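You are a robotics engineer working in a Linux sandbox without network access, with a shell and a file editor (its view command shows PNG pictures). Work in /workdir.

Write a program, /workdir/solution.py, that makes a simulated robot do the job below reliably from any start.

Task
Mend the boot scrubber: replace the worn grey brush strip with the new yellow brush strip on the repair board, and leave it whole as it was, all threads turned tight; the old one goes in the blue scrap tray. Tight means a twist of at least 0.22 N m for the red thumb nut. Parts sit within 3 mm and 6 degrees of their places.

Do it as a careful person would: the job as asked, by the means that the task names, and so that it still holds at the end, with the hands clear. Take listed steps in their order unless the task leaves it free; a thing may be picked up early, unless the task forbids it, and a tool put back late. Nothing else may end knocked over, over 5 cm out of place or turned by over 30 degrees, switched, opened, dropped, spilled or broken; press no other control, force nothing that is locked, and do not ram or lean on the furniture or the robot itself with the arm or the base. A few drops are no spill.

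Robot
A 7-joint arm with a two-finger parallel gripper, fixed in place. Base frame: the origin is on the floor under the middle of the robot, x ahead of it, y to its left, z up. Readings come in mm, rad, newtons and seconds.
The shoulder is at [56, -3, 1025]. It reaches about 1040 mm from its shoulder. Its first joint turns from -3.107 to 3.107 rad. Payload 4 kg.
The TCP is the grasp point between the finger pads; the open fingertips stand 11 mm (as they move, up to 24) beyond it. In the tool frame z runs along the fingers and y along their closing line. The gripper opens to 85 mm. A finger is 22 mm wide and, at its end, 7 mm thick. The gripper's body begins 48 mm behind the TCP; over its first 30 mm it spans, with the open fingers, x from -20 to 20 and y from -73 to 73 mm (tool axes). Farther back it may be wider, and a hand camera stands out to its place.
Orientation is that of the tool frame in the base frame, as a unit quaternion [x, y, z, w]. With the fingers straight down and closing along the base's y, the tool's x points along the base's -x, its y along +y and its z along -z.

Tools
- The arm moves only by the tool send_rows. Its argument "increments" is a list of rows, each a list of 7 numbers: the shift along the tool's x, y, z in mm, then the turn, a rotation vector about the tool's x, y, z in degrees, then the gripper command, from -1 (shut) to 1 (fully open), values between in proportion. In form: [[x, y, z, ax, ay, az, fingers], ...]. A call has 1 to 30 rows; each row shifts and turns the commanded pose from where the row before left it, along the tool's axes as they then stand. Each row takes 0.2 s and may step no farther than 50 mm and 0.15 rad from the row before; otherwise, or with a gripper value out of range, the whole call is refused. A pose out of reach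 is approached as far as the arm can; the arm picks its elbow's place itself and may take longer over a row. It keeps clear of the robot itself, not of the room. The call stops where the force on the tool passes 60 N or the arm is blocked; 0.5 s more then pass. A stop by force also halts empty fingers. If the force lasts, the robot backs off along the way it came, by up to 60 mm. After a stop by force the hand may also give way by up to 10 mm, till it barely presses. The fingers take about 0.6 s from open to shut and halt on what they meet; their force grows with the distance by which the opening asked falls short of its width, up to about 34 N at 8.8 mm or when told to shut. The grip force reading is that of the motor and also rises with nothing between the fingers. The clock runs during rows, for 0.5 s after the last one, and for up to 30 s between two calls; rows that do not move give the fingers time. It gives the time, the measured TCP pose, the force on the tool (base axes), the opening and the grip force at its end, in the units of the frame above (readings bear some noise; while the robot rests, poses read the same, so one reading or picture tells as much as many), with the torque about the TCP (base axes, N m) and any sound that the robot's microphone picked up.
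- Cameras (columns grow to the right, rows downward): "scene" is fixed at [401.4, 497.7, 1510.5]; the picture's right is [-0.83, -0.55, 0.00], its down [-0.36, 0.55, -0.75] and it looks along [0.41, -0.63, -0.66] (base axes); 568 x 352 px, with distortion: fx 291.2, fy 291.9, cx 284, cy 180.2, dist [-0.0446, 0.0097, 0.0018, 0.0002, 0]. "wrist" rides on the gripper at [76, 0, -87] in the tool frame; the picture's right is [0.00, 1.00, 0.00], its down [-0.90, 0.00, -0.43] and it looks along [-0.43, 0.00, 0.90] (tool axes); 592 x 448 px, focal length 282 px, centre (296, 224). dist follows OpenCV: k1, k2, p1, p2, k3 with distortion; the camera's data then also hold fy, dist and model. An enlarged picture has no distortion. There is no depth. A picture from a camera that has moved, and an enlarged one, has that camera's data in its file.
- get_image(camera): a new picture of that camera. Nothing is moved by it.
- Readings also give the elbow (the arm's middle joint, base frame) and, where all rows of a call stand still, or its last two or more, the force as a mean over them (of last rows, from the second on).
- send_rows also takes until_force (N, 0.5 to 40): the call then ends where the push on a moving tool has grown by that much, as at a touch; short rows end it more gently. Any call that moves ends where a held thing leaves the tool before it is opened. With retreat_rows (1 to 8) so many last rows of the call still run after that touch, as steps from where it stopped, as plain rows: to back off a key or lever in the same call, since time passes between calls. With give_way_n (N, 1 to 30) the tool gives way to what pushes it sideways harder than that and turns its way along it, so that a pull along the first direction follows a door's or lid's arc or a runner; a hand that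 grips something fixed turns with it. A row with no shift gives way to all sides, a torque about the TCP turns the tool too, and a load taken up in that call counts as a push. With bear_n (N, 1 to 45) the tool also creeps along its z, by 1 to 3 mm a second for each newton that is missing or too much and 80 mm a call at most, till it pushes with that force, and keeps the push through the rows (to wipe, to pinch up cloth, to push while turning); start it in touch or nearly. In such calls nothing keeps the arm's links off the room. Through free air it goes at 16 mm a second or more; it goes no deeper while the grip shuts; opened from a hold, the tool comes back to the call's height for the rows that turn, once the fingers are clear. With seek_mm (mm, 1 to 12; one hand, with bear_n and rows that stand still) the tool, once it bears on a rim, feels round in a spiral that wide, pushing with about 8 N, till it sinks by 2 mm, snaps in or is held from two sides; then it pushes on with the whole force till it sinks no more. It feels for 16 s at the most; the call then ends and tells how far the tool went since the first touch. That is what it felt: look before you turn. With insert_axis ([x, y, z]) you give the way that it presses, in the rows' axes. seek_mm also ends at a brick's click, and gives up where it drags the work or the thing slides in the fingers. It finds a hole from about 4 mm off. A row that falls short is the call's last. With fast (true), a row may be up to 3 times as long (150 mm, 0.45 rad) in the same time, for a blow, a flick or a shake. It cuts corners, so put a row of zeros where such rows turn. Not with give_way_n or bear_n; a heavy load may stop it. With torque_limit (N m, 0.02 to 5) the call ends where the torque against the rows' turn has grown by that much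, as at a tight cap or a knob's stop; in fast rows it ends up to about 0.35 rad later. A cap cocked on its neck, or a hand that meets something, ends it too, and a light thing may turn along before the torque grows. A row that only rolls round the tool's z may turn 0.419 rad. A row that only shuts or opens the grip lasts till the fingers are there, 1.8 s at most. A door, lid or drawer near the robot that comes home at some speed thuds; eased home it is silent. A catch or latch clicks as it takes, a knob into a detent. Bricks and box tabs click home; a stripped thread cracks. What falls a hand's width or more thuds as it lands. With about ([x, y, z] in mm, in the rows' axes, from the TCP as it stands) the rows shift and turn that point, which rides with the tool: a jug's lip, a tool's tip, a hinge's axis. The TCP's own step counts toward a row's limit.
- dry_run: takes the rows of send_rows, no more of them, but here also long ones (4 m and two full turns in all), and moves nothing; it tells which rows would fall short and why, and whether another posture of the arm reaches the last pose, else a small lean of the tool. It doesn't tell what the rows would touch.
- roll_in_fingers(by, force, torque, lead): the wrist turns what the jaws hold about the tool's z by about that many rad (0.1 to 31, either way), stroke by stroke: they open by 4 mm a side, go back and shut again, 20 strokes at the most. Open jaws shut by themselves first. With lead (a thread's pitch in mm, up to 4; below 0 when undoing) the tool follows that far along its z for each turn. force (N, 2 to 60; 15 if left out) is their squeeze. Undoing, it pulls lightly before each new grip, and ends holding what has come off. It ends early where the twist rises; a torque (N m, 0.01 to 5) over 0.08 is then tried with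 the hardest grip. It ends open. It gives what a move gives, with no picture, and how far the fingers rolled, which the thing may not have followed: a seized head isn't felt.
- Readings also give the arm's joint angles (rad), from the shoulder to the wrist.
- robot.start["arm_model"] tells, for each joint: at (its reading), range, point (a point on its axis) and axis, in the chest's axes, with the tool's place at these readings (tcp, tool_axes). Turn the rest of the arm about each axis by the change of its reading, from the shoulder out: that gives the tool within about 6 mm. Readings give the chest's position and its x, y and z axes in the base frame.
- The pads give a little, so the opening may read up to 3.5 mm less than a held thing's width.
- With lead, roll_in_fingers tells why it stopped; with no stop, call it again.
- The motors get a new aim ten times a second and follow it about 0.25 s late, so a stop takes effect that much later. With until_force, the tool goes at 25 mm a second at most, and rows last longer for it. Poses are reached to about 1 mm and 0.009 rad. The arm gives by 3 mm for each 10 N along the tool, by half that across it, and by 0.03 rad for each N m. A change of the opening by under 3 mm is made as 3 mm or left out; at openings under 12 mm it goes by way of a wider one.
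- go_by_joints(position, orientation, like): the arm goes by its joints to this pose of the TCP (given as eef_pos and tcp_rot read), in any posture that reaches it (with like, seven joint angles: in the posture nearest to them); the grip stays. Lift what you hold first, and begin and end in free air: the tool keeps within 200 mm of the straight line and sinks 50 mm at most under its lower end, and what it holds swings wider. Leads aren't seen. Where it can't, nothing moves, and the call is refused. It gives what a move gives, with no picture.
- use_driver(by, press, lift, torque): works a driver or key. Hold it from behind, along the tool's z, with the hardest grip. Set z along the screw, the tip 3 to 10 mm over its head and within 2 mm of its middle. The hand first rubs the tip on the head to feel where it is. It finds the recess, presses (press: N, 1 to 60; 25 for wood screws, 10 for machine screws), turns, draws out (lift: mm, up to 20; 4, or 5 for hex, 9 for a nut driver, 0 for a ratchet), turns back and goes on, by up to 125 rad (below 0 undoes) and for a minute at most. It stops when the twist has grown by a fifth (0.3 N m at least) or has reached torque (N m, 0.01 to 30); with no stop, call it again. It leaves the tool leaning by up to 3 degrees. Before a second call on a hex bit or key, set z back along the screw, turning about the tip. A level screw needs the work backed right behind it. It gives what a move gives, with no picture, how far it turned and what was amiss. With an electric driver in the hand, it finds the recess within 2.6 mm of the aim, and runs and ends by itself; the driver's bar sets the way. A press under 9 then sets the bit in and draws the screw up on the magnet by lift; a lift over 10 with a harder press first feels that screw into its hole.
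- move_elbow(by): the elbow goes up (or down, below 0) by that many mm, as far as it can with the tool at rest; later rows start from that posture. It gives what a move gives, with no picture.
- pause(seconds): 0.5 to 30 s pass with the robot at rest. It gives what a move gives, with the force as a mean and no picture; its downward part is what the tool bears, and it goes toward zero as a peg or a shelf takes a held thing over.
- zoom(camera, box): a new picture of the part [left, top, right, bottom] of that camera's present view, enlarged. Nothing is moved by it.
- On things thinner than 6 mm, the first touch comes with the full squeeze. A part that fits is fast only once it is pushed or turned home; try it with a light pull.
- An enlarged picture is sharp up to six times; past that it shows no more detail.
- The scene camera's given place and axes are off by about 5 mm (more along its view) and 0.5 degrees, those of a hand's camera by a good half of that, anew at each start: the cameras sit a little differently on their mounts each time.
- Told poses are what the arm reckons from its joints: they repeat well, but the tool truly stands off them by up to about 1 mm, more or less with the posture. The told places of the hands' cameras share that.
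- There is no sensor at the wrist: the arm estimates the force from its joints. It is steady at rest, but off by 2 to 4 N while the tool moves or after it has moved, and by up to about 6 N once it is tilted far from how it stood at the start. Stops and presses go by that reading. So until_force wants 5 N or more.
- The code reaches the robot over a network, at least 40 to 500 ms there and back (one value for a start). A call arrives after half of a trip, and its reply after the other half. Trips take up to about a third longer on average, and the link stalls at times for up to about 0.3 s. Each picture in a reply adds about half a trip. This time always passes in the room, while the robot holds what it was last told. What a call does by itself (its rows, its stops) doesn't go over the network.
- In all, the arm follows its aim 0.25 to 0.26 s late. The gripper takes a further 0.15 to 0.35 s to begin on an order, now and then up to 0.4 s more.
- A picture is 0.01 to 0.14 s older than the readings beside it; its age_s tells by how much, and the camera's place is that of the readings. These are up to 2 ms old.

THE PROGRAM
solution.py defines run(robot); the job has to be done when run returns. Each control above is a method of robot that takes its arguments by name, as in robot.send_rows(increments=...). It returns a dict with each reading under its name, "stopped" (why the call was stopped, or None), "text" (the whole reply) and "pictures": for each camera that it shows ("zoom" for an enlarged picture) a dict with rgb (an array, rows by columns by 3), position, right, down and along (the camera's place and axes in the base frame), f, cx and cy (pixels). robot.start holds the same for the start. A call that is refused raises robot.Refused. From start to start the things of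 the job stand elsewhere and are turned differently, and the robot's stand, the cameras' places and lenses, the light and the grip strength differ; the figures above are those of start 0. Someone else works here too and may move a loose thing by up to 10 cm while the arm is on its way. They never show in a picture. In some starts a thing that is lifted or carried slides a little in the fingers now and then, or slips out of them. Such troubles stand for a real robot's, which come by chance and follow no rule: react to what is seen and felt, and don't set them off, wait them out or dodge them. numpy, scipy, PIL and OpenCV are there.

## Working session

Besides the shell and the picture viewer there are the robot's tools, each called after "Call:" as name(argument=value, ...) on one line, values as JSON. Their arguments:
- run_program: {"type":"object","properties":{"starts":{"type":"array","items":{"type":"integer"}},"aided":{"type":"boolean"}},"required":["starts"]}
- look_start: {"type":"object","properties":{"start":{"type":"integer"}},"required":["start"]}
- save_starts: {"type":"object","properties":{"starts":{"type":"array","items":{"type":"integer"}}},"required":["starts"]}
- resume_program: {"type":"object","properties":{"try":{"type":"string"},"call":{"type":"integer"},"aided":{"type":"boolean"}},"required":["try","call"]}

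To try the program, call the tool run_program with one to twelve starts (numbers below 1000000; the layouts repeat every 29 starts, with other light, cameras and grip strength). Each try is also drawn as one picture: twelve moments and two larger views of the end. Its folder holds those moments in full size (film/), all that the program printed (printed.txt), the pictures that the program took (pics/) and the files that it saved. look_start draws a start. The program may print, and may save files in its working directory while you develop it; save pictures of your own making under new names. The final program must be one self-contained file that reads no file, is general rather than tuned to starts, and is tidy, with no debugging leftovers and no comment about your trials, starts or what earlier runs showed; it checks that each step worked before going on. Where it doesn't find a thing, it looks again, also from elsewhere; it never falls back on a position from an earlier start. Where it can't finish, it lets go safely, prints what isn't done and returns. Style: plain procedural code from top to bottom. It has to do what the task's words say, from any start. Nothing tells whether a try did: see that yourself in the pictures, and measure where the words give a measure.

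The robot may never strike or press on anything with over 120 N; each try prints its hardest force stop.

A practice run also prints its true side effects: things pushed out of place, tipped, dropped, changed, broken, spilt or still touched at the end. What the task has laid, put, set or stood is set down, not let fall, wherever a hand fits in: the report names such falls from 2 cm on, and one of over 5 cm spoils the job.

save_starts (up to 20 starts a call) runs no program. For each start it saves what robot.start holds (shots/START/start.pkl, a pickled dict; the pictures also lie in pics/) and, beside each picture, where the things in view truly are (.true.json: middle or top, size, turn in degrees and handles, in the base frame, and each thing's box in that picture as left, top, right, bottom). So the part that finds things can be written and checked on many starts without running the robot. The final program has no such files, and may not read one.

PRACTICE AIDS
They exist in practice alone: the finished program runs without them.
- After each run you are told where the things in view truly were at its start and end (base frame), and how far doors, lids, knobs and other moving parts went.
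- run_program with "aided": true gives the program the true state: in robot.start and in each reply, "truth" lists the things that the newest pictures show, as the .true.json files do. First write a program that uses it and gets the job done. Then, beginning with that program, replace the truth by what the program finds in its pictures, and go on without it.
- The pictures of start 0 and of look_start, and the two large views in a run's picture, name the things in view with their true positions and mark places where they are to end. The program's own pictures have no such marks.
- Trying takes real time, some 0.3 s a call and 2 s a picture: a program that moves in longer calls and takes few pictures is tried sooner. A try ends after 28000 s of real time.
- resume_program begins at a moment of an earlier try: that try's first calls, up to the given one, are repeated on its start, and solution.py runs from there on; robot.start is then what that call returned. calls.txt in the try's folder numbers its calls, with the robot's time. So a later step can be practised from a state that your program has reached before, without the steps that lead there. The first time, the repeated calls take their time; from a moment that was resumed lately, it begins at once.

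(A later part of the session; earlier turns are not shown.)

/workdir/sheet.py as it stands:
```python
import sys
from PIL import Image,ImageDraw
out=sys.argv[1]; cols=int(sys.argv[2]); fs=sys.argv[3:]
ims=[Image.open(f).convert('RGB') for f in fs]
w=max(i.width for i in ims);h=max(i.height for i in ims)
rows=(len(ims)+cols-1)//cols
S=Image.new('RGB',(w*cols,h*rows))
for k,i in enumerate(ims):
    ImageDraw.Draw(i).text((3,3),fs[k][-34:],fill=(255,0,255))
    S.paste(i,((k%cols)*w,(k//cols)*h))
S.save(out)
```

```bash
cd /workdir; cat > summ.py <<'E'
import json,pickle,sys,glob
for s in map(int,sys.argv[1:]):
    d=pickle.load(open(f'shots/{s}/start.pkl','rb'))
    T={}
    for c in('scene','wrist'):
        for t in json.load(open(f'shots/{s}/pics/000_{c}.true.json'))['things']:
            T[(t['name'],tuple(t.get('centre',t.get('top',[0]))))]=t
    o=[]
    for k in sorted(T):
        t=T[k]
        if 'size' not in t: o.append(str(t)); continue
        if k[0]=='yellow brush strip' and k[1][2]>780: continue
        if k[0].startswith('black'): continue
        o.append(f"{k[0].split()[0]}{[int(x) for x in k[1]]}y{t['yaw']:.0f}")
    print(s,d['eef_pos'],d['chest position'][2],d['joint angles'],'\n    ',' '.join(o))
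E
python3 summ.py $(seq 0 31) 58 59
```

```text
0 [359.1, 113.0, 1152.2] 1024.7 [-0.874, 0.229, -1.517, 1.478, 0.229, 1.648, 2.517] 
     red[650, -285, 865]y-90 red[650, -95, 865]y-90 scrap[625, 88, 763]y-90 worn[623, -190, 785]y-90 yellow[625, -15, 778]y0
1 [417.2, -193.4, 1118.2] 1024.8 [-0.122, 0.227, 0.499, 1.389, -0.108, 1.552, -2.529] 
     boot[600, -40, 813]y-90 red[600, -135, 865]y-90 red[600, 55, 865]y-90 repair[575, -40, 754]y-90 scrap[575, 238, 763]y-90 worn[573, -40, 785]y-90 yellow[584, 129, 778]y-167
2 [443.2, -122.3, 1140.3] 1024.8 [0.099, 0.22, 0.548, 1.332, -0.115, 1.62, -2.709] 
     red[700, -235, 865]y-90 red[700, -45, 865]y-90 repair[675, -140, 754]y-90 scrap[675, 138, 763]y-90 worn[673, -140, 785]y-90 yellow[675, 35, 778]y0
3 [404.7, 170.5, 1090.4] 1024.9 [-0.147, 0.25, -0.784, 1.504, 0.176, 1.457, 2.503] 
     blue[625, 238, 774]y-90 red[650, -135, 865]y-90 red[650, 55, 865]y-90 scrap[625, 238, 763]y-90 worn[623, -40, 785]y-90 yellow[604, 111, 778]y-178 {'name': 'yellow duster', 'centre': [548.0, 429.0, 767.0], 'corners': [[669.0, 397.0, 761.0], [559.0, 534.0, 751.0], [445.0, 452.0, 765.0], [459.0, 380.0, 759.0]], 'top_z': 812.0, 'own_corners': [[456.0, 463.0, 751.0], [459.0, 380.0, 759.0], [640.0, 427.0, 751.0], [559.0, 534.0, 751.0]], 'lies_open': 0.28, 'box': [402, 171, 508, 285]}
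4 [446.6, -309.3, 1095.4] 1024.8 [-0.459, 0.45, 0.382, 1.138, -0.162, 1.581, -2.337] 
     boot[700, -190, 813]y-90 red[700, -285, 865]y-90 red[700, -95, 865]y-90 repair[675, -190, 754]y-90 scrap[675, 88, 763]y-90 worn[673, -190, 785]y-90 yellow[596, -2, 778]y-6
5 [388.7, -251.3, 1152.7] 1024.7 [-0.415, 0.241, 0.333, 1.248, -0.079, 1.663, -2.41] 
     red[750, -135, 865]y-90 red[750, 55, 865]y-90 scrap[725, 238, 763]y-90 worn[723, -40, 785]y-90 yellow[725, 135, 778]y0
6 [503.4, 126.2, 1047.4] 1025.0 [-0.278, 0.522, -0.93, 1.37, 0.414, 1.45, 2.506] 
     blue[575, 88, 774]y-90 canvas[700, 310, 764]y-105 canvas[700, 310, 758]y-105 red[600, -285, 865]y-90 red[600, -95, 865]y-90 scrap[575, 88, 763]y-90 worn[573, -190, 785]y-90 yellow[575, -15, 778]y0 {'name': 'yellow duster', 'centre': [498.0, 279.0, 767.0], 'corners': [[619.0, 247.0, 761.0], [509.0, 384.0, 751.0], [395.0, 302.0, 765.0], [408.0, 230.0, 759.0]], 'top_z': 812.0, 'own_corners': [[406.0, 313.0, 751.0], [408.0, 230.0, 759.0], [590.0, 277.0, 751.0], [509.0, 384.0, 751.0]], 'lies_open': 0.28, 'box': [358, 53, 491, 232]}
7 [417.7, -192.1, 1149.2] 1024.9 [-0.171, 0.225, 0.442, 1.286, -0.096, 1.651, -2.548] 
     red[750, -185, 865]y-90 red[750, 5, 865]y-90 scrap[725, 188, 763]y-90 worn[723, -90, 785]y-90 yellow[637, 82, 778]y-11
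8 [420.3, -187.4, 1114.3] 1024.9 [-0.072, 0.229, 0.543, 1.403, -0.117, 1.539, -2.532] 
     boot[650, -190, 813]y-90 red[650, -285, 865]y-90 red[650, -95, 865]y-90 repair[625, -190, 754]y-90 scrap[625, 88, 763]y-90 worn[623, -190, 785]y-90 yellow[625, -15, 778]y0
9 [449.1, -25.9, 1127.6] 1024.8 [2.124, -0.632, 1.415, 1.424, 0.641, 1.778, 2.548] 
     blue[625, 138, 774]y-90 boot[650, -140, 813]y-90 red[650, -235, 865]y-90 red[650, -45, 865]y-90 repair[625, -140, 754]y-90 scrap[625, 138, 763]y-90 worn[623, -140, 785]y-90 yellow[541, 60, 778]y-178
10 [303.2, -304.2, 1119.6] 1024.9 [-0.874, 0.178, 0.031, 1.422, -0.005, 1.539, -2.236] 
     red[650, -235, 865]y-90 red[650, -45, 865]y-90 scrap[625, 138, 763]y-90 worn[623, -140, 785]y-90 yellow[625, 35, 778]y0
11 [381.4, -172.3, 1143.2] 1024.6 [0.002, 0.12, 0.583, 1.436, -0.066, 1.604, -2.562] 
     red[650, -235, 865]y-90 red[650, -45, 865]y-90 scrap[625, 138, 763]y-90 worn[623, -140, 785]y-90 yellow[625, 35, 778]y0
12 [446.0, -113.1, 1126.5] 1024.8 [0.134, 0.218, 0.555, 1.379, -0.115, 1.574, -2.731] 
     boot[650, -40, 813]y-90 red[650, -135, 865]y-90 red[650, 55, 865]y-90 repair[625, -40, 754]y-90 scrap[625, 238, 763]y-90 worn[623, -40, 785]y-90 yellow[625, 135, 778]y0
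13 [457.2, -293.1, 1061.0] 1024.7 [-0.436, 0.45, 0.333, 1.243, -0.14, 1.471, -2.384] 
     {'name': 'beige rag', 'centre': [642.0, -569.0, 767.0], 'corners': [[725.0, -616.0, 753.0], [689.0, -514.0, 773.0], [546.0, -561.0, 767.0], [574.0, -672.0, 757.0]], 'top_z': 801.0, 'own_corners': [[653.0, -575.0, 753.0], [725.0, -616.0, 753.0], [574.0, -672.0, 757.0], [570.0, -529.0, 753.0]], 'lies_open': 0.38, 'box': [50, 213, 173, 320]} boot[700, -90, 813]y-90 red[700, -185, 865]y-90 red[700, 5, 865]y-90 repair[675, -90, 754]y-90 scrap[675, 188, 763]y-90 worn[673, -90, 785]y-90 yellow[675, 85, 778]y0
14 [513.6, 160.3, 1099.9] 1025.0 [-0.07, 0.499, -0.742, 1.15, 0.33, 1.606, 2.546] 
     blue[625, 88, 774]y-90 canvas[750, 310, 764]y-105 canvas[750, 310, 758]y-105 red[650, -285, 865]y-90 red[650, -95, 865]y-90 scrap[625, 88, 763]y-90 worn[623, -190, 785]y-90 yellow[625, -15, 778]y0 {'name': 'yellow duster', 'centre': [548.0, 279.0, 767.0], 'corners': [[669.0, 247.0, 761.0], [559.0, 384.0, 751.0], [445.0, 302.0, 765.0], [458.0, 230.0, 759.0]], 'top_z': 812.0, 'own_corners': [[456.0, 313.0, 751.0], [458.0, 230.0, 759.0], [640.0, 277.0, 751.0], [559.0, 384.0, 751.0]], 'lies_open': 0.28, 'box': [325, 95, 438, 240]}
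15 [431.4, 279.0, 1068.8] 1024.9 [0.52, 0.38, -0.187, 1.318, 0.07, 1.449, 2.44] 
     blue[625, 188, 774]y-90 red[650, -185, 865]y-90 red[650, 5, 865]y-90 scrap[625, 188, 763]y-90 worn[623, -90, 785]y-90 yellow[625, 85, 778]y0 {'name': 'yellow duster', 'centre': [548.0, 379.0, 767.0], 'corners': [[669.0, 347.0, 761.0], [559.0, 484.0, 751.0], [445.0, 402.0, 765.0], [459.0, 330.0, 759.0]], 'top_z': 812.0, 'own_corners': [[456.0, 413.0, 751.0], [459.0, 330.0, 759.0], [640.0, 377.0, 751.0], [559.0, 484.0, 751.0]], 'lies_open': 0.28, 'box': [315, 156, 425, 288]}
16 [375.7, 264.9, 1145.5] 1024.8 [0.665, 0.237, -0.044, 1.267, 0.01, 1.637, 2.436] 
     red[700, -235, 865]y-90 red[700, -45, 865]y-90 scrap[675, 138, 763]y-90 worn[673, -140, 785]y-90 yellow[675, 35, 778]y0 {'name': 'yellow duster', 'centre': [598.0, 329.0, 767.0], 'corners': [[719.0, 297.0, 761.0], [609.0, 434.0, 751.0], [495.0, 352.0, 765.0], [508.0, 280.0, 759.0]], 'top_z': 812.0, 'own_corners': [[506.0, 363.0, 751.0], [508.0, 280.0, 759.0], [690.0, 327.0, 751.0], [609.0, 434.0, 751.0]], 'lies_open': 0.28, 'box': [294, 208, 382, 309]}
17 [420.9, 164.9, 1129.1] 1024.9 [-0.052, 0.251, -0.646, 1.353, 0.15, 1.583, 2.566] 
     red[750, -185, 865]y-90 red[750, 5, 865]y-90 scrap[725, 188, 763]y-90 worn[723, -90, 785]y-90 yellow[725, 85, 778]y0
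18 [447.1, -111.2, 1095.0] 1024.8 [0.227, 0.232, 0.665, 1.477, -0.143, 1.478, -2.704] 
     red[750, -135, 865]y-90 red[750, 55, 865]y-90 repair[725, -40, 754]y-90 scrap[725, 238, 763]y-90 worn[723, -40, 785]y-90 yellow[661, 140, 778]y0
19 [442.5, 280.4, 1078.9] 1024.6 [0.513, 0.401, -0.187, 1.253, 0.073, 1.492, 2.449] 
     blue[625, 238, 774]y-90 red[650, -135, 865]y-90 red[650, 55, 865]y-90 scrap[625, 238, 763]y-90 worn[623, -40, 785]y-90 yellow[625, 135, 778]y0 {'name': 'yellow duster', 'centre': [548.0, 429.0, 767.0], 'corners': [[669.0, 397.0, 761.0], [559.0, 534.0, 751.0], [445.0, 452.0, 765.0], [459.0, 380.0, 759.0]], 'top_z': 812.0, 'own_corners': [[456.0, 463.0, 751.0], [459.0, 380.0, 759.0], [640.0, 427.0, 751.0], [559.0, 534.0, 751.0]], 'lies_open': 0.28, 'box': [345, 148, 455, 281]}
20 [349.8, 138.5, 1150.8] 1024.9 [0.229, 0.023, -0.218, 1.503, 0.003, 1.614, 2.691] 
     red[750, -85, 865]y-90 red[750, 105, 865]y-90 scrap[725, 288, 763]y-90 worn[723, 10, 785]y-90 yellow[725, 185, 778]y0
21 [454.8, 65.5, 1108.6] 1024.7 [-0.597, 0.4, -1.152, 1.396, 0.363, 1.574, 2.62] 
     red[750, -185, 865]y-90 red[750, 5, 865]y-90 scrap[725, 188, 763]y-90 worn[723, -90, 785]y-90 yellow[715, 97, 778]y-174
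22 [441.7, -128.9, 1047.1] 1024.8 [0.276, 0.276, 0.798, 1.606, -0.202, 1.344, -2.592] 
     blue[670, 59, 774]y84 boot[700, -190, 813]y-90 red[700, -285, 865]y-90 red[700, -95, 865]y-90 repair[675, -190, 754]y-90 scrap[670, 59, 763]y84 worn[673, -190, 785]y-90 yellow[688, -34, 778]y177
23 [448.4, 103.9, 1125.6] 1024.8 [-0.499, 0.41, -1.185, 1.34, 0.379, 1.632, 2.512] 
     blue[575, 138, 774]y-90 red[600, -235, 865]y-90 red[600, -45, 865]y-90 scrap[575, 138, 763]y-90 worn[573, -140, 785]y-90 yellow[499, 55, 778]y-5 {'name': 'yellow duster', 'centre': [498.0, 329.0, 767.0], 'corners': [[619.0, 297.0, 761.0], [509.0, 434.0, 751.0], [395.0, 352.0, 765.0], [408.0, 280.0, 759.0]], 'top_z': 812.0, 'own_corners': [[406.0, 363.0, 751.0], [408.0, 280.0, 759.0], [590.0, 327.0, 751.0], [509.0, 434.0, 751.0]], 'lies_open': 0.28, 'box': [384, 107, 490, 241]}
24 [458.9, -22.3, 1053.0] 1024.7 [0.899, 0.62, 1.639, 1.607, -0.618, 1.58, -2.393] 
     blue[675, 188, 774]y-90 boot[700, -90, 813]y-90 red[700, -185, 865]y-90 red[700, 5, 865]y-90 repair[675, -90, 754]y-90 scrap[675, 188, 763]y-90 worn[673, -90, 785]y-90 yellow[675, 85, 778]y0
25 [429.8, 312.9, 1099.5] 1024.9 [0.677, 0.415, -0.038, 1.157, 0.016, 1.567, 2.429] 
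     blue[625, 188, 774]y-90 red[650, -185, 865]y-90 red[650, 5, 865]y-90 scrap[625, 188, 763]y-90 worn[623, -90, 785]y-90 yellow[573, 110, 778]y-1 {'name': 'yellow duster', 'centre': [548.0, 379.0, 767.0], 'corners': [[669.0, 347.0, 761.0], [559.0, 485.0, 751.0], [445.0, 402.0, 765.0], [458.0, 330.0, 759.0]], 'top_z': 812.0, 'own_corners': [[456.0, 413.0, 751.0], [458.0, 330.0, 759.0], [640.0, 377.0, 751.0], [559.0, 485.0, 751.0]], 'lies_open': 0.28, 'box': [292, 152, 397, 278]}
26 [456.2, -57.7, 1115.3] 1024.7 [0.796, 0.545, 1.63, 1.433, -0.552, 1.719, -2.386] 
     boot[650, -40, 813]y-90 red[650, -135, 865]y-90 red[650, 55, 865]y-90 repair[625, -40, 754]y-90 scrap[625, 238, 763]y-90 worn[623, -40, 785]y-90 yellow[592, 140, 778]y0
27 [510.3, 187.5, 1090.8] 1024.7 [-0.002, 0.513, -0.721, 1.154, 0.33, 1.585, 2.496] 
     blue[675, 188, 774]y-90 red[700, -185, 865]y-90 red[700, 5, 865]y-90 scrap[675, 188, 763]y-90 worn[673, -90, 785]y-90 yellow[675, 85, 778]y0 {'name': 'yellow duster', 'centre': [598.0, 379.0, 767.0], 'corners': [[719.0, 347.0, 761.0], [609.0, 485.0, 751.0], [495.0, 402.0, 765.0], [508.0, 330.0, 759.0]], 'top_z': 812.0, 'own_corners': [[506.0, 413.0, 751.0], [508.0, 330.0, 759.0], [690.0, 377.0, 751.0], [609.0, 485.0, 751.0]], 'lies_open': 0.28, 'box': [369, 133, 477, 266]}
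28 [216.4, -307.4, 1149.2] 1024.6 [-1.086, 0.073, 0.019, 1.452, 0.0, 1.616, -2.033] 
     red[700, -285, 865]y-90 red[700, -95, 865]y-90 scrap[675, 88, 763]y-90 worn[673, -190, 785]y-90 yellow[675, -15, 778]y0
29 [421.6, -205.4, 1075.8] 1024.9 [-0.094, 0.269, 0.571, 1.484, -0.143, 1.433, -2.473] 
     boot[650, -190, 813]y-90 red[650, -285, 865]y-90 red[650, -95, 865]y-90 repair[625, -190, 754]y-90 scrap[625, 88, 763]y-90 worn[623, -190, 785]y-90 yellow[625, -15, 778]y0
30 [327.9, 329.9, 1058.7] 1024.7 [0.901, 0.279, 0.019, 1.485, -0.005, 1.375, 2.26] 
     blue[575, 238, 774]y-90 red[600, -135, 865]y-90 red[600, 55, 865]y-90 scrap[575, 238, 763]y-90 worn[573, -40, 785]y-90 yellow[584, 129, 778]y-167 {'name': 'yellow duster', 'centre': [498.0, 429.0, 767.0], 'corners': [[619.0, 397.0, 761.0], [509.0, 534.0, 751.0], [395.0, 452.0, 765.0], [409.0, 380.0, 759.0]], 'top_z': 812.0, 'own_corners': [[406.0, 463.0, 751.0], [409.0, 380.0, 759.0], [590.0, 427.0, 751.0], [509.0, 534.0, 751.0]], 'lies_open': 0.28, 'box': [313, 195, 421, 318]}
31 [436.2, 145.6, 1047.8] 1024.6 [-0.283, 0.361, -0.911, 1.56, 0.29, 1.363, 2.484] 
     blue[675, 138, 774]y-90 red[700, -235, 865]y-90 red[700, -45, 865]y-90 scrap[675, 138, 763]y-90 worn[673, -140, 785]y-90 yellow[675, 35, 778]y0 {'name': 'yellow duster', 'centre': [598.0, 329.0, 767.0], 'corners': [[719.0, 297.0, 761.0], [609.0, 434.0, 751.0], [495.0, 352.0, 765.0], [508.0, 280.0, 759.0]], 'top_z': 812.0, 'own_corners': [[506.0, 363.0, 751.0], [508.0, 280.0, 759.0], [690.0, 327.0, 751.0], [609.0, 434.0, 751.0]], 'lies_open': 0.28, 'box': [365, 193, 475, 318]}
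58 [463.9, 198.6, 1059.8] 1024.7 [0.03, 0.412, -0.654, 1.381, 0.248, 1.431, 2.464] 
     blue[625, 88, 774]y-90 canvas[750, 310, 764]y-105 canvas[750, 310, 758]y-105 red[650, -285, 865]y-90 red[650, -95, 865]y-90 scrap[625, 88, 763]y-90 worn[623, -190, 785]y-90 yellow[625, -15, 778]y0 {'name': 'yellow duster', 'centre': [548.0, 279.0, 767.0], 'corners': [[669.0, 247.0, 761.0], [559.0, 385.0, 751.0], [445.0, 302.0, 765.0], [458.0, 230.0, 759.0]], 'top_z': 812.0, 'own_corners': [[456.0, 313.0, 751.0], [458.0, 230.0, 759.0], [640.0, 277.0, 751.0], [559.0, 385.0, 751.0]], 'lies_open': 0.28, 'box': [303, 135, 419, 277]}
59 [458.1, -42.7, 1061.0] 1024.9 [0.848, 0.602, 1.628, 1.585, -0.6, 1.59, -2.363] 
     blue[575, 238, 774]y-90 boot[600, -40, 813]y-90 red[600, -135, 865]y-90 red[600, 55, 865]y-90 repair[575, -40, 754]y-90 scrap[575, 238, 763]y-90 worn[573, -40, 785]y-90 yellow[584, 129, 778]y-167
```

```bash
cd /workdir; cat > lib.py <<'E'
import numpy as np, cv2
from scipy.spatial.transform import Rotation as Rot
def R_down(yaw_deg, pitch=0.0):
    # yaw 0: tool x -> -base x ; pitch>0 leans the tool z toward tool's -x side
    R0=np.diag([-1.,1,-1])
    return Rot.from_euler('z',yaw_deg,degrees=True).as_matrix()@R0@Rot.from_euler('y',-pitch,degrees=True).as_matrix()
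class Arm:
    def __init__(s,robot):
        s.r=robot; s.last=robot.start; s.sync(); s.g=1.0
    def sync(s):
        s.p=np.array(s.last['eef_pos'],float); s.R=Rot.from_quat(s.last['tcp_rot']).as_matrix()
    def rows(s,p,R,step=40,ang=0.13,g=None):
        if g is None: g=s.g
        p=np.array(p,float)
        rv=Rot.from_matrix(s.R.T@R).as_rotvec()
        n=max(1,int(np.ceil(np.linalg.norm(p-s.p)/step)),int(np.ceil(np.linalg.norm(rv)/ang)))
        out=[];Rc=s.R.copy();dR=Rot.from_rotvec(rv/n).as_matrix()
        for i in range(n):
            out.append([*map(float,Rc.T@(p-s.p)/n),*map(float,np.degrees(rv/n)),float(g)]);Rc=Rc@dR
        return out
    def go(s,p,R=None,step=40,g=None,hold=0,**kw):
        s.sync()
        if R is None: R=s.R
        if g is not None: s.g=g
        rows=s.rows(p,R,step)+[[0,0,0,0,0,0,s.g]]*hold
        for i in range(0,len(rows),30):
            s.last=s.r.send_rows(increments=rows[i:i+30],**kw)
            if s.last['stopped']: break
        s.sync()
        s.show('go %s'%np.round(p,1))
        return s.last
    def show(s,tag):
        l=s.last
        print(tag,'t',l['time'],'pos',l['eef_pos'],'q',l['tcp_rot'],'F',l['force'],'T',l['ft_torque'],'open',l['opening'],l['grasp_force'],'j',l.get('joint angles'),'stop',l['stopped'],list(l.get('pictures',{})))
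E
cat > solution.py <<'E'
import sys; sys.path.insert(0,'/workdir')
from lib import *
def run(robot):
    a=Arm(robot)
    print(robot.start.get('truth'))
    robot.zoom(camera='scene',box=[200,90,320,230])
    r=a.go([600,-190,1050],R_down(0)); print(r['text'])
    r=robot.get_image(camera='wrist'); print(r['text'])
    a.go([600,-190,930],R_down(0))
    robot.get_image(camera='wrist')
    r=robot.zoom(camera='wrist',box=[150,100,450,330]); print(r['text'])
    a.go([600,-140,1030],R_down(0,35))
    robot.get_image(camera='wrist')
    robot.zoom(camera='wrist',box=[150,150,450,380])
    a.go([720,-140,1080],R_down(0,20))
    robot.get_image(camera='wrist')
E
```

```text
(no output)
```

Call:
run_program(starts=[0], aided=true)

```text
start 0: the program ran to its end; ended at 8 s after 11 calls; force stops 0; side effects: none; picture: runs/004_start0/film.png
truly, at the start (base frame, mm): yellow brush strip middle [569.0, -190.0, 786.0], turned -90.0 degrees; yellow brush strip middle [625.0, -15.0, 778.0], turned 0.0 degrees; yellow brush strip middle [677.0, -190.0, 786.0], turned -90.0 degrees; yellow brush strip middle [731.0, -190.0, 786.0], turned -90.0 degrees; black side brush middle [650.0, -105.0, 821.0], turned -90.0 degrees; black side brush middle [650.0, -275.0, 821.0], turned 90.0 degrees; red thumb nut middle [650.0, -95.0, 865.0], turned -90.0 degrees; red thumb nut middle [650.0, -285.0, 865.0], turned -90.0 degrees; worn grey brush strip middle [623.0, -190.0, 785.0], turned -90.0 degrees; scrap tray top [625.0, 88.0, 763.0], turned -90.0 degrees
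truly, at the end (base frame, mm): yellow brush strip middle [569.0, -190.0, 786.0], turned -90.0 degrees; yellow brush strip middle [625.0, -15.0, 778.0], turned 0.0 degrees; yellow brush strip middle [677.0, -190.0, 786.0], turned -90.0 degrees; yellow brush strip middle [731.0, -190.0, 786.0], turned -90.0 degrees; black side brush middle [650.0, -105.0, 821.0], turned -90.0 degrees; black side brush middle [650.0, -275.0, 821.0], turned 90.0 degrees; red thumb nut middle [650.0, -95.0, 865.0], turned -90.0 degrees; red thumb nut middle [650.0, -285.0, 865.0], turned -90.0 degrees; worn grey brush strip middle [623.0, -190.0, 785.0], turned -90.0 degrees; scrap tray top [625.0, 88.0, 763.0], turned -90.0 degrees; boot scrubber frame middle [650.0, -190.0, 813.0], turned -90.0 degrees; boot scrubber leaflet middle [941.0, -159.0, 883.0], turned -89.0 degrees; repair board middle [625.0, -190.0, 754.0], turned -90.0 degrees; blue scrap tray middle [625.0, 88.0, 774.0], turned -90.0 degrees
0], 'size': [220.0, 36.0, 39.0], 'yaw': 0.0, 'tilt': 0, 'foot_top_z': [759.0, 798.0]}, {'name': 'yellow brush strip', 'centre': [677.0, -190.0, 786.0], 'size': [220.0, 36.0, 39.0], 'yaw': -90.0, 'tilt': 0, 'foot_top_z': [767.0, 806.0]}, {'name': 'yellow brush strip', 'centre': [731.0, -190.0, 786.0], 'size': [220.0, 36.0, 39.0], 'yaw': -90.0, 'tilt': 0, 'foot_top_z': [767.0, 806.0]}, {'name': 'black side brush', 'centre': [650.0, -105.0, 821.0], 'size': [51.0, 200.0, 72.0], 'yaw': -90.0, 'tilt': 0, 'foot_top_z': [785.0, 857.0]}, {'name': 'black side brush', 'centre': [650.0, -275.0, 821.0], 'size': [51.0, 200.0, 72.0], 'yaw': 90.0, 'tilt': 0, 'foot_top_z': [785.0, 857.0]}, {'name': 'red thumb nut', 'centre': [650.0, -95.0, 865.0], 'size': [34.0, 34.0, 17.0], 'yaw': -90.0, 'tilt': 0,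 'foot_top_z': [857.0, 874.0]}, {'name': 'red thumb nut', 'centre': [650.0, -285.0, 865.0], 'size': [34.0, 34.0, 17.0], 'yaw': -90.0, 'tilt': 0, 'foot_top_z': [857.0, 874.0]}, {'name': 'worn grey brush strip', 'centre': [623.0, -190.0, 785.0], 'size': [220.0, 36.0, 37.0], 'yaw': -90.0, 'tilt': 0, 'foot_top_z': [767.0, 804.0]}, {'name': 'scrap tray', 'top': [625.0, 88.0, 763.0], 'size': [79.0, 264.0], 'yaw': -90.0}]
go [ 600 -190 1050] t 2.9 pos [600.2, -189.8, 1049.4] q [0.0, 1.0, 0.003, -0.001] F [1.5, -2.1, 0.8] T [0.38, 0.22, 0.0] open 85.2 0.1 j [-0.724, 0.881, -1.176, 0.871, 0.806, 1.758, 3.063] stop None []
time: 2.9
eef_pos: [600.2, -189.8, 1049.4]
tcp_rot: [0.0, 1.0, 0.003, -0.001]
force: [1.5, -2.1, 0.8]
ft_torque: [0.38, 0.22, 0.0]
opening: 85.2
grasp_force: 0.1
joint angles: [-0.724, 0.881, -1.176, 0.871, 0.806, 1.758, 3.063]
elbow: [293.9, -220.0, 1297.1]
joints allow a turn about the tool's z of: [6.283, 0.0]
chest position: [0.0, -0.1, 1024.7]
chest axes: [[1.0, 0.0, 0.0], [0.0, 1.0, 0.0], [0.0, 0.0, 1.0]]
taken
go [ 600 -190  930] t 4.1 pos [600.1, -190.1, 930.1] q [0.001, 1.0, -0.004, 0.001] F [-0.4, -3.1, -0.8] T [0.47, -0.11, 0.08] open 85.2 0.0 j [-0.803, 0.977, -1.15, 1.171, 0.873, 1.475, 2.936] stop None []
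1.95 times; it has an f, cx and cy of its own
go [ 600 -140 1030] t 5.8 pos [599.3, -140.9, 1031.2] q [0.002, 0.954, -0.001, 0.301] F [0.3, -2.1, 0.6] T [0.07, -0.16, 0.25] open 85.2 0.1 j [-1.232, 0.667, -1.405, 1.763, 0.958, 0.754, 2.66] stop None []
go [ 720 -140 1080] t 8.3 pos [720.2, -138.8, 1079.6] q [-0.002, 0.985, 0.002, 0.174] F [0.6, -1.6, -0.4] T [0.18, -0.1, 0.08] open 85.2 0.1 j [-0.63, 0.88, -1.206, 0.846, 0.881, 1.443, 2.979] stop None []
```

```bash
cd /workdir; ls -R runs/004_start0; cat runs/004_start0/calls.txt | cut -c1-200; python3 sheet.py tmp/a.png 3 runs/004_start0/pics/*.png
```

```text
runs/004_start0:
calls.txt
film
film.png
pics
printed.txt
solution.py

runs/004_start0/film:
00_0s.png
01_0s.png
02_0s.png
03_6s.png
04_6s.png
05_6s.png
06_6s.png
07_6s.png
08_6s.png
09_8s.png
10_8s.png
11_8s.png

runs/004_start0/pics:
000_scene.json
000_scene.png
000_wrist.json
000_wrist.png
001_zoom.json
001_zoom.png
003_wrist.json
003_wrist.png
005_wrist.json
005_wrist.png
006_zoom.json
006_zoom.png
009_wrist.json
009_wrist.png
010_zoom.json
010_zoom.png
012_wrist.json
012_wrist.png
1 0.0 s zoom
2 2.9 s send_rows
3 2.9 s get_image
4 4.1 s send_rows
5 4.2 s get_image
6 4.2 s zoom
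7 5.8 s send_rows
8 5.9 s get_image
9 6.0 s zoom
10 8.3 s send_rows
11 8.3 s get_image
```

View /workdir/tmp/a.png

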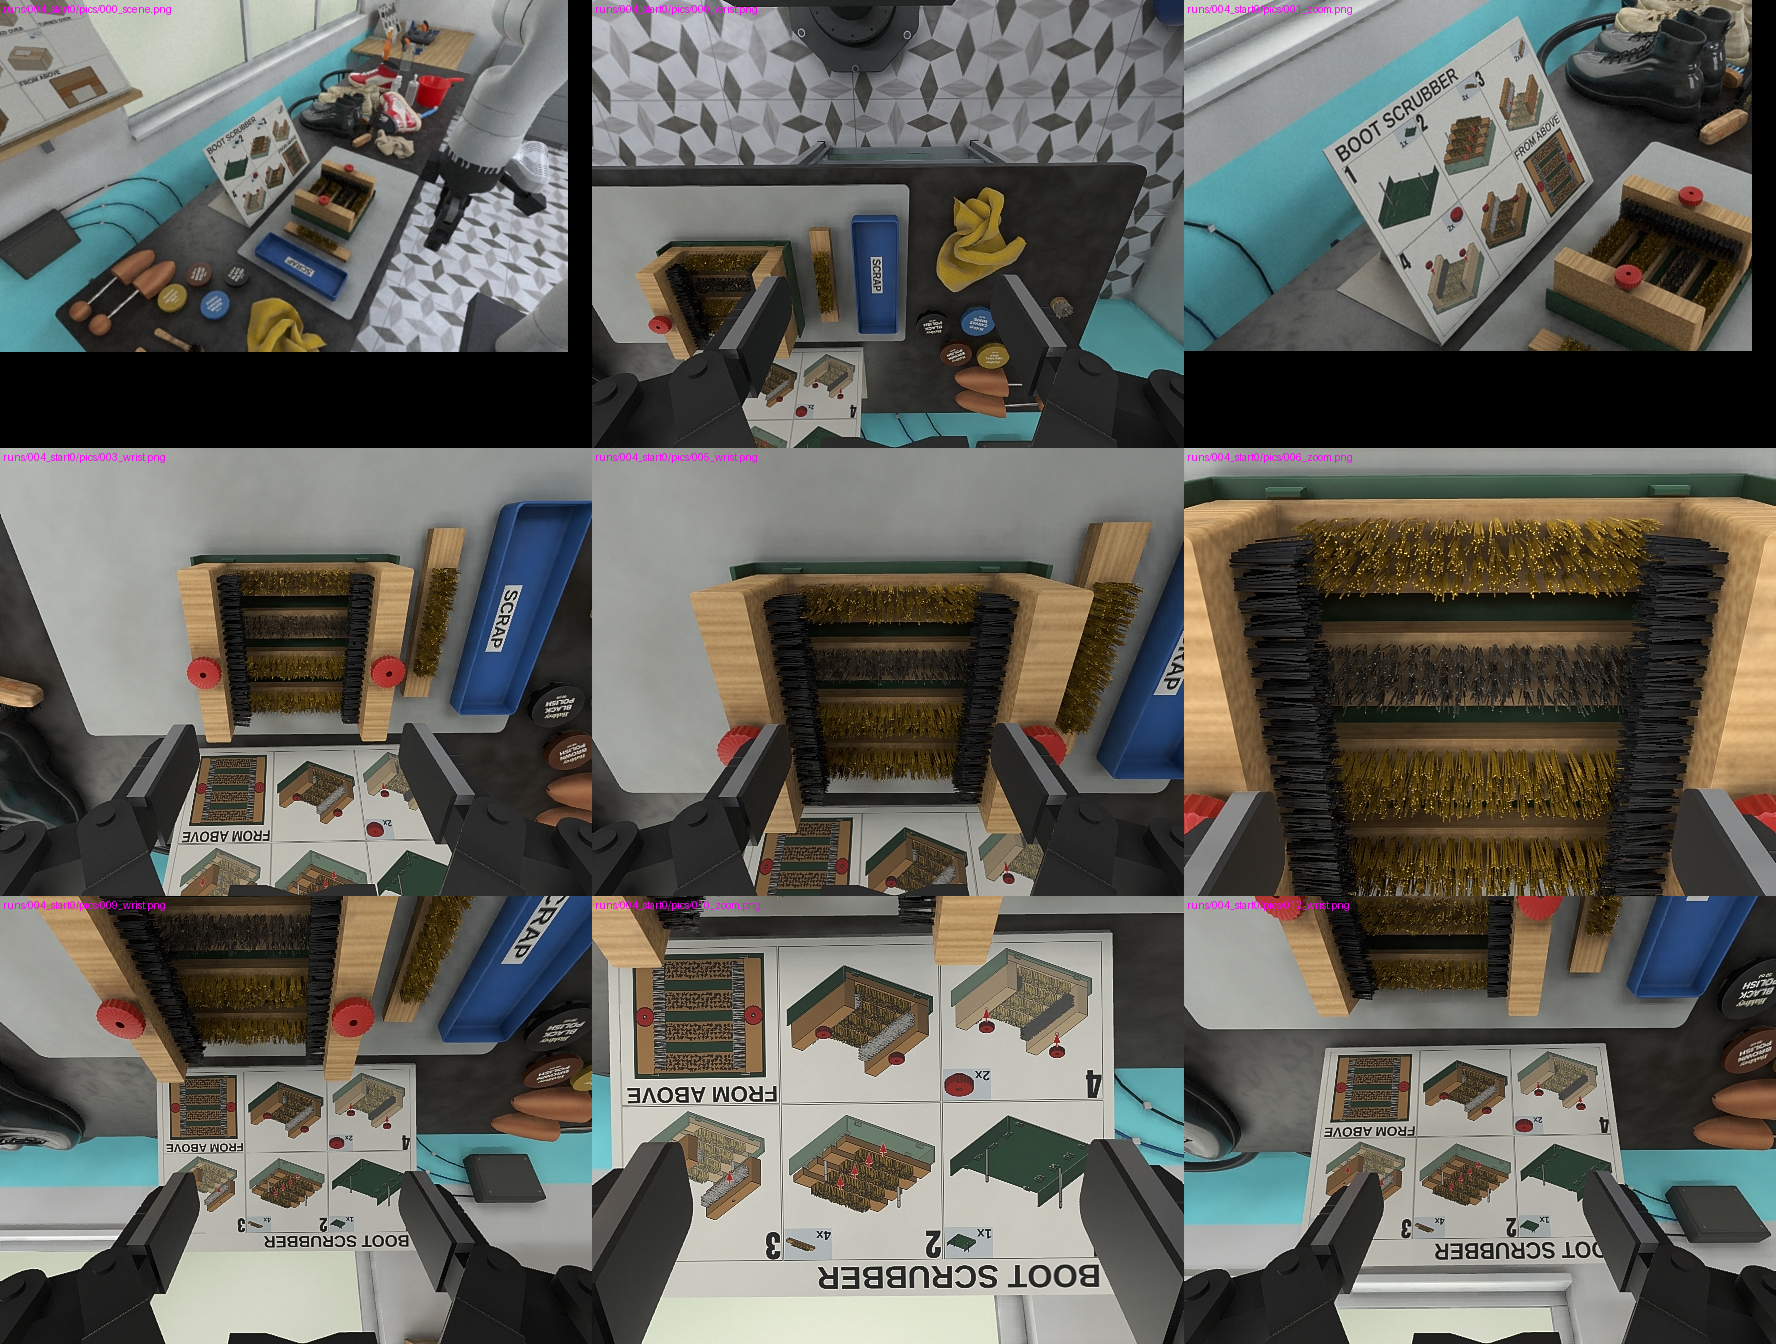

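View /workdir/runs/004_start0/film.png

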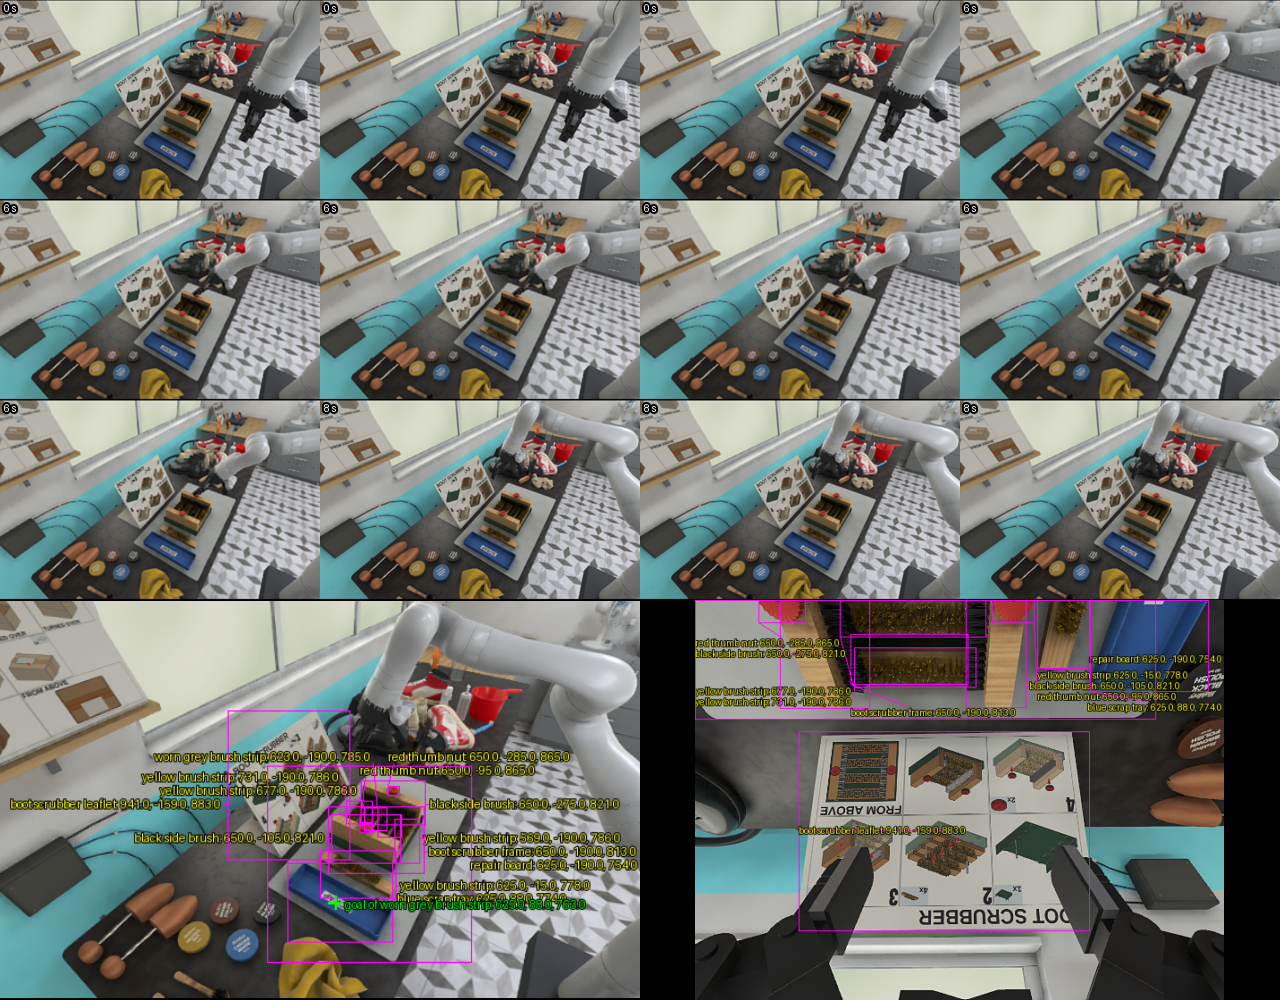

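```bash
cd /workdir; cat > solution.py <<'E'
import sys; sys.path.insert(0,'/workdir')
from lib import *
def proj(pic,P):
    d=np.array(P,float)-pic['position']
    return pic['cx']+pic['f']*d@pic['right']/(d@pic['along']), pic['cy']+pic['f']*d@pic['down']/(d@pic['along'])
def run(robot):
    a=Arm(robot)
    a.go([600,-190,1050],R_down(0))
    a.go([640,-140,1040],R_down(0,48))
    p=robot.get_image(camera='wrist')['pictures']['wrist']
    for b in ([320,170,420,250],[245,170,345,250],[160,170,260,250],[320,100,420,180],[245,100,345,180],[160,100,260,180]):
        robot.zoom(camera='wrist',box=b)
    a.go([600,-190,1050],R_down(0))
    a.go([470,-190,900],R_down(0,30))
    robot.get_image(camera='wrist')
    robot.zoom(camera='wrist',box=[150,100,450,330])
    a.go([470,-190,1000],R_down(0,0))
    a.go([600,-350,1000],R_down(90,0))
    a.go([650,-380,900],R_down(90,25))
    robot.get_image(camera='wrist')
    robot.zoom(camera='wrist',box=[150,100,450,330])
E
```

```text
(no output)
```

Call:
run_program(starts=[0], aided=true)

```text
start 0: the program ran to its end; ended at 14 s after 18 calls; force stops 0; side effects: none; picture: runs/005_start0/film.png
truly, at the start (base frame, mm): yellow brush strip middle [569.0, -190.0, 786.0], turned -90.0 degrees; yellow brush strip middle [625.0, -15.0, 778.0], turned 0.0 degrees; yellow brush strip middle [677.0, -190.0, 786.0], turned -90.0 degrees; yellow brush strip middle [731.0, -190.0, 786.0], turned -90.0 degrees; black side brush middle [650.0, -105.0, 821.0], turned -90.0 degrees; black side brush middle [650.0, -275.0, 821.0], turned 90.0 degrees; red thumb nut middle [650.0, -95.0, 865.0], turned -90.0 degrees; red thumb nut middle [650.0, -285.0, 865.0], turned -90.0 degrees; worn grey brush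 strip middle [623.0, -190.0, 785.0], turned -90.0 degrees; scrap tray top [625.0, 88.0, 763.0], turned -90.0 degrees
truly, at the end (base frame, mm): yellow brush strip middle [569.0, -190.0, 786.0], turned -90.0 degrees; yellow brush strip middle [625.0, -15.0, 778.0], turned 0.0 degrees; yellow brush strip middle [677.0, -190.0, 786.0], turned -90.0 degrees; yellow brush strip middle [731.0, -190.0, 786.0], turned -90.0 degrees; black side brush middle [650.0, -105.0, 821.0], turned -90.0 degrees; black side brush middle [650.0, -275.0, 821.0], turned 90.0 degrees; red thumb nut middle [650.0, -95.0, 865.0], turned -90.0 degrees; red thumb nut middle [650.0, -285.0, 865.0], turned -90.0 degrees; worn grey brush strip middle [623.0, -190.0, 785.0], turned -90.0 degrees; scrap tray top [625.0, 88.0, 763.0], turned -90.0 degrees; boot scrubber frame middle [650.0, -190.0, 813.0], turned -90.0 degrees; repair board middle [625.0, -190.0, 754.0], turned -90.0 degrees; blue scrap tray middle [625.0, 88.0, 774.0], turned -90.0 degrees
go [ 600 -190 1050] t 2.8 pos [600.3, -189.7, 1049.9] q [0.0, 1.0, 0.003, -0.001] F [1.5, -2.0, 1.1] T [0.38, 0.18, -0.01] open 85.2 0.1 j [-0.724, 0.881, -1.176, 0.871, 0.805, 1.758, 3.063] stop None []
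go [ 640 -140 1040] t 4.8 pos [639.7, -140.4, 1039.4] q [-0.003, 0.914, -0.003, 0.406] F [0.5, -0.3, 0.4] T [-0.05, -0.04, 0.08] open 85.2 0.0 j [-1.227, 0.661, -1.326, 1.868, 1.304, 0.456, 2.36] stop None []
go [ 600 -190 1050] t 7.6 pos [600.1, -189.7, 1050.0] q [0.0, 1.0, 0.003, 0.004] F [1.1, -0.9, 0.2] T [0.18, 0.09, -0.05] open 85.2 0.1 j [-0.74, 0.887, -1.213, 0.885, 0.826, 1.754, 3.051] stop None []
go [ 470 -190  900] t 9.5 pos [469.0, -189.8, 900.6] q [0.003, 0.966, -0.001, 0.258] F [-1.4, -0.9, 0.6] T [0.13, -0.14, 0.17] open 85.2 0.1 j [-1.539, 0.958, -1.541, 2.168, 1.421, 0.794, 2.41] stop None []
go [ 470 -190 1000] t 11.2 pos [470.4, -189.7, 1000.6] q [-0.003, 1.0, -0.001, 0.0] F [0.2, -3.2, -1.3] T [0.46, -0.04, -0.12] open 85.2 0.1 j [-1.164, 0.871, -1.534, 1.508, 0.873, 1.585, 2.813] stop None []
go [ 600 -350 1000] t 12.8 pos [500.2, -227.6, 999.2] q [-0.185, 0.983, -0.001, -0.002] F [1.7, 0.8, 2.3] T [-0.23, 0.25, -0.03] open 85.2 0.1 j [-1.03, 1.26, -2.007, 1.353, 1.332, 2.051, 3.063] stop None []
go [ 650 -380  900] t 13.6 pos [501.2, -226.9, 998.2] q [-0.185, 0.983, -0.002, -0.002] F [1.4, 0.5, 2.6] T [-0.19, 0.18, -0.01] open 85.2 0.1 j [-1.028, 1.26, -2.004, 1.354, 1.332, 2.047, 3.061] stop None []
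```

```bash
cd /workdir; ls runs/005_start0/pics/*.png; python3 - <<'E'
from PIL import Image
import glob
fs=sorted(glob.glob('runs/005_start0/pics/*.png'))[2:]
for i,f in enumerate(fs): Image.open(f).rotate(180).save(f'tmp/r{i:02d}.png')
E
python3 sheet.py tmp/a.png 3 tmp/r0[0-8].png
```

```text
runs/005_start0/pics/000_scene.png
runs/005_start0/pics/000_wrist.png
runs/005_start0/pics/003_wrist.png
runs/005_start0/pics/004_zoom.png
runs/005_start0/pics/005_zoom.png
runs/005_start0/pics/007_zoom.png
runs/005_start0/pics/008_zoom.png
runs/005_start0/pics/009_zoom.png
runs/005_start0/pics/010_zoom.png
runs/005_start0/pics/013_wrist.png
runs/005_start0/pics/014_zoom.png
runs/005_start0/pics/019_wrist.png
runs/005_start0/pics/020_zoom.png
```

View /workdir/tmp/a.png

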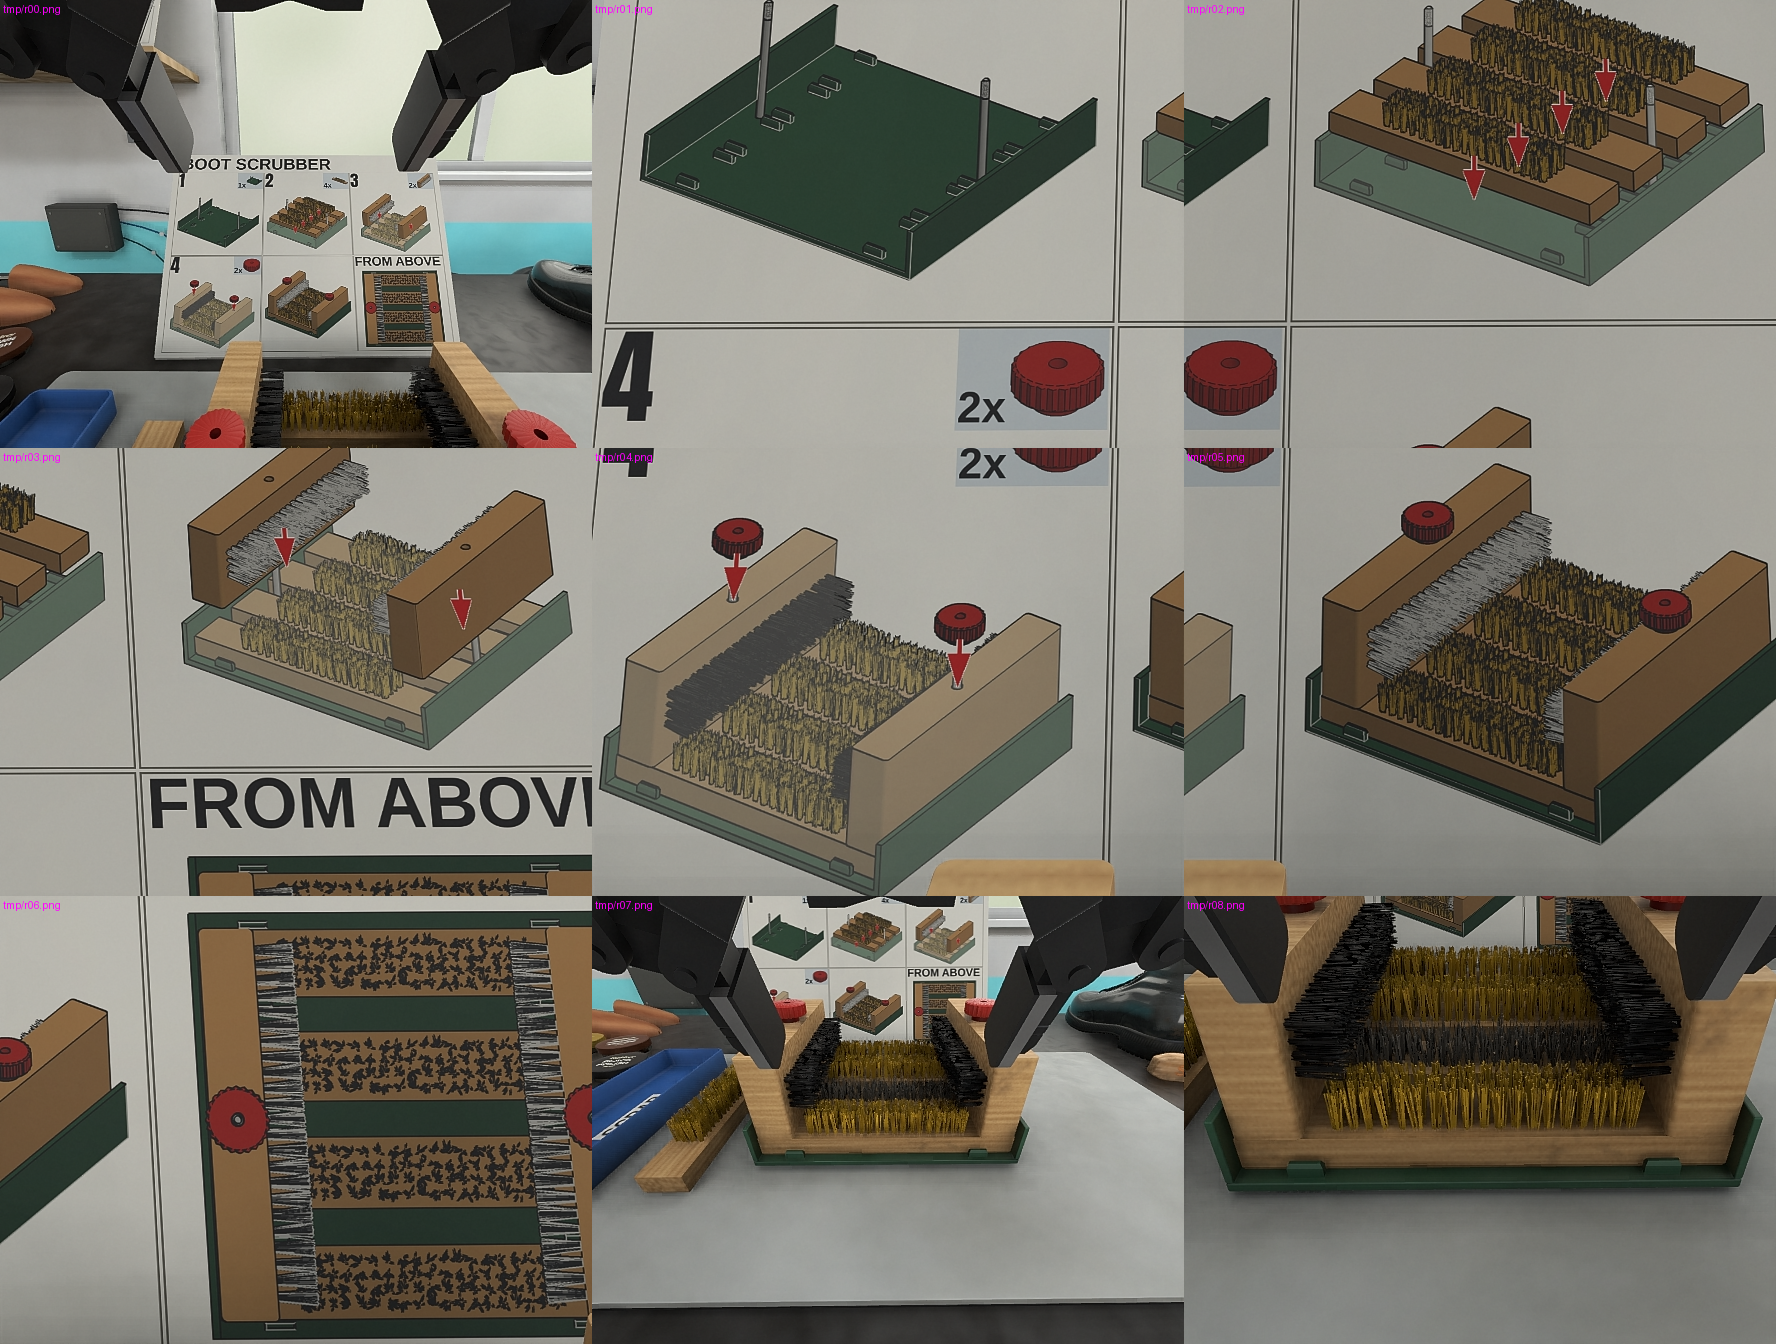

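```bash
cd /workdir; cat > solution.py <<'E'
import sys; sys.path.insert(0,'/workdir')
from lib import *
def run(robot):
    a=Arm(robot)
    q=lambda R: Rot.from_matrix(R).as_quat().tolist()
    a.last=robot.go_by_joints(position=[550,-90,1050],orientation=q(R_down(180)),like=[-0.2,0.6,0,1.2,0,1.3,0]); a.show('gbj'); print(a.last['text'])
    robot.get_image(camera='wrist')
    for i in range(3):
        a.last=robot.send_rows(increments=[[0,0,0,0,0,0,1]]); a.show('zero')
    for i in range(4):
        a.go([600,-150,1000],R_down(180))
    for i in range(4):
        a.last=robot.send_rows(increments=[[0.3,0,0,0,0,0,1]]); a.show('0.3')
    for i in range(4):
        a.last=robot.send_rows(increments=[[0,0,0,0.1,0,0,1]]); a.show('0.1deg')
    a.go([700,-185,930],R_down(180))
    for z in (900,895,890,885):
        a.sync(); print(z,robot.dry_run(increments=a.rows([750,-185,z],R_down(180)))['text'])
    a.go([750,-185,900],R_down(180),step=15)
    a.go([750,-185,900],R_down(180),step=15)
    robot.get_image(camera='wrist')
    a.go([700,-185,930],R_down(180))
    a.go([620,-330,930],R_down(180))
    for g in (1,0.3,-0.2,-0.6,-1):
        a.go([620,-330,800],R_down(180),g=g,hold=4)
        robot.get_image(camera='wrist')
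        a.go([620,-330,760],R_down(180),step=2,until_force=6)
        a.last=robot.pause(seconds=0.5); a.show('pause')
        a.go([620,-330,800],R_down(180))
    print(a.last['text'])
E
```

```text
(no output)
```

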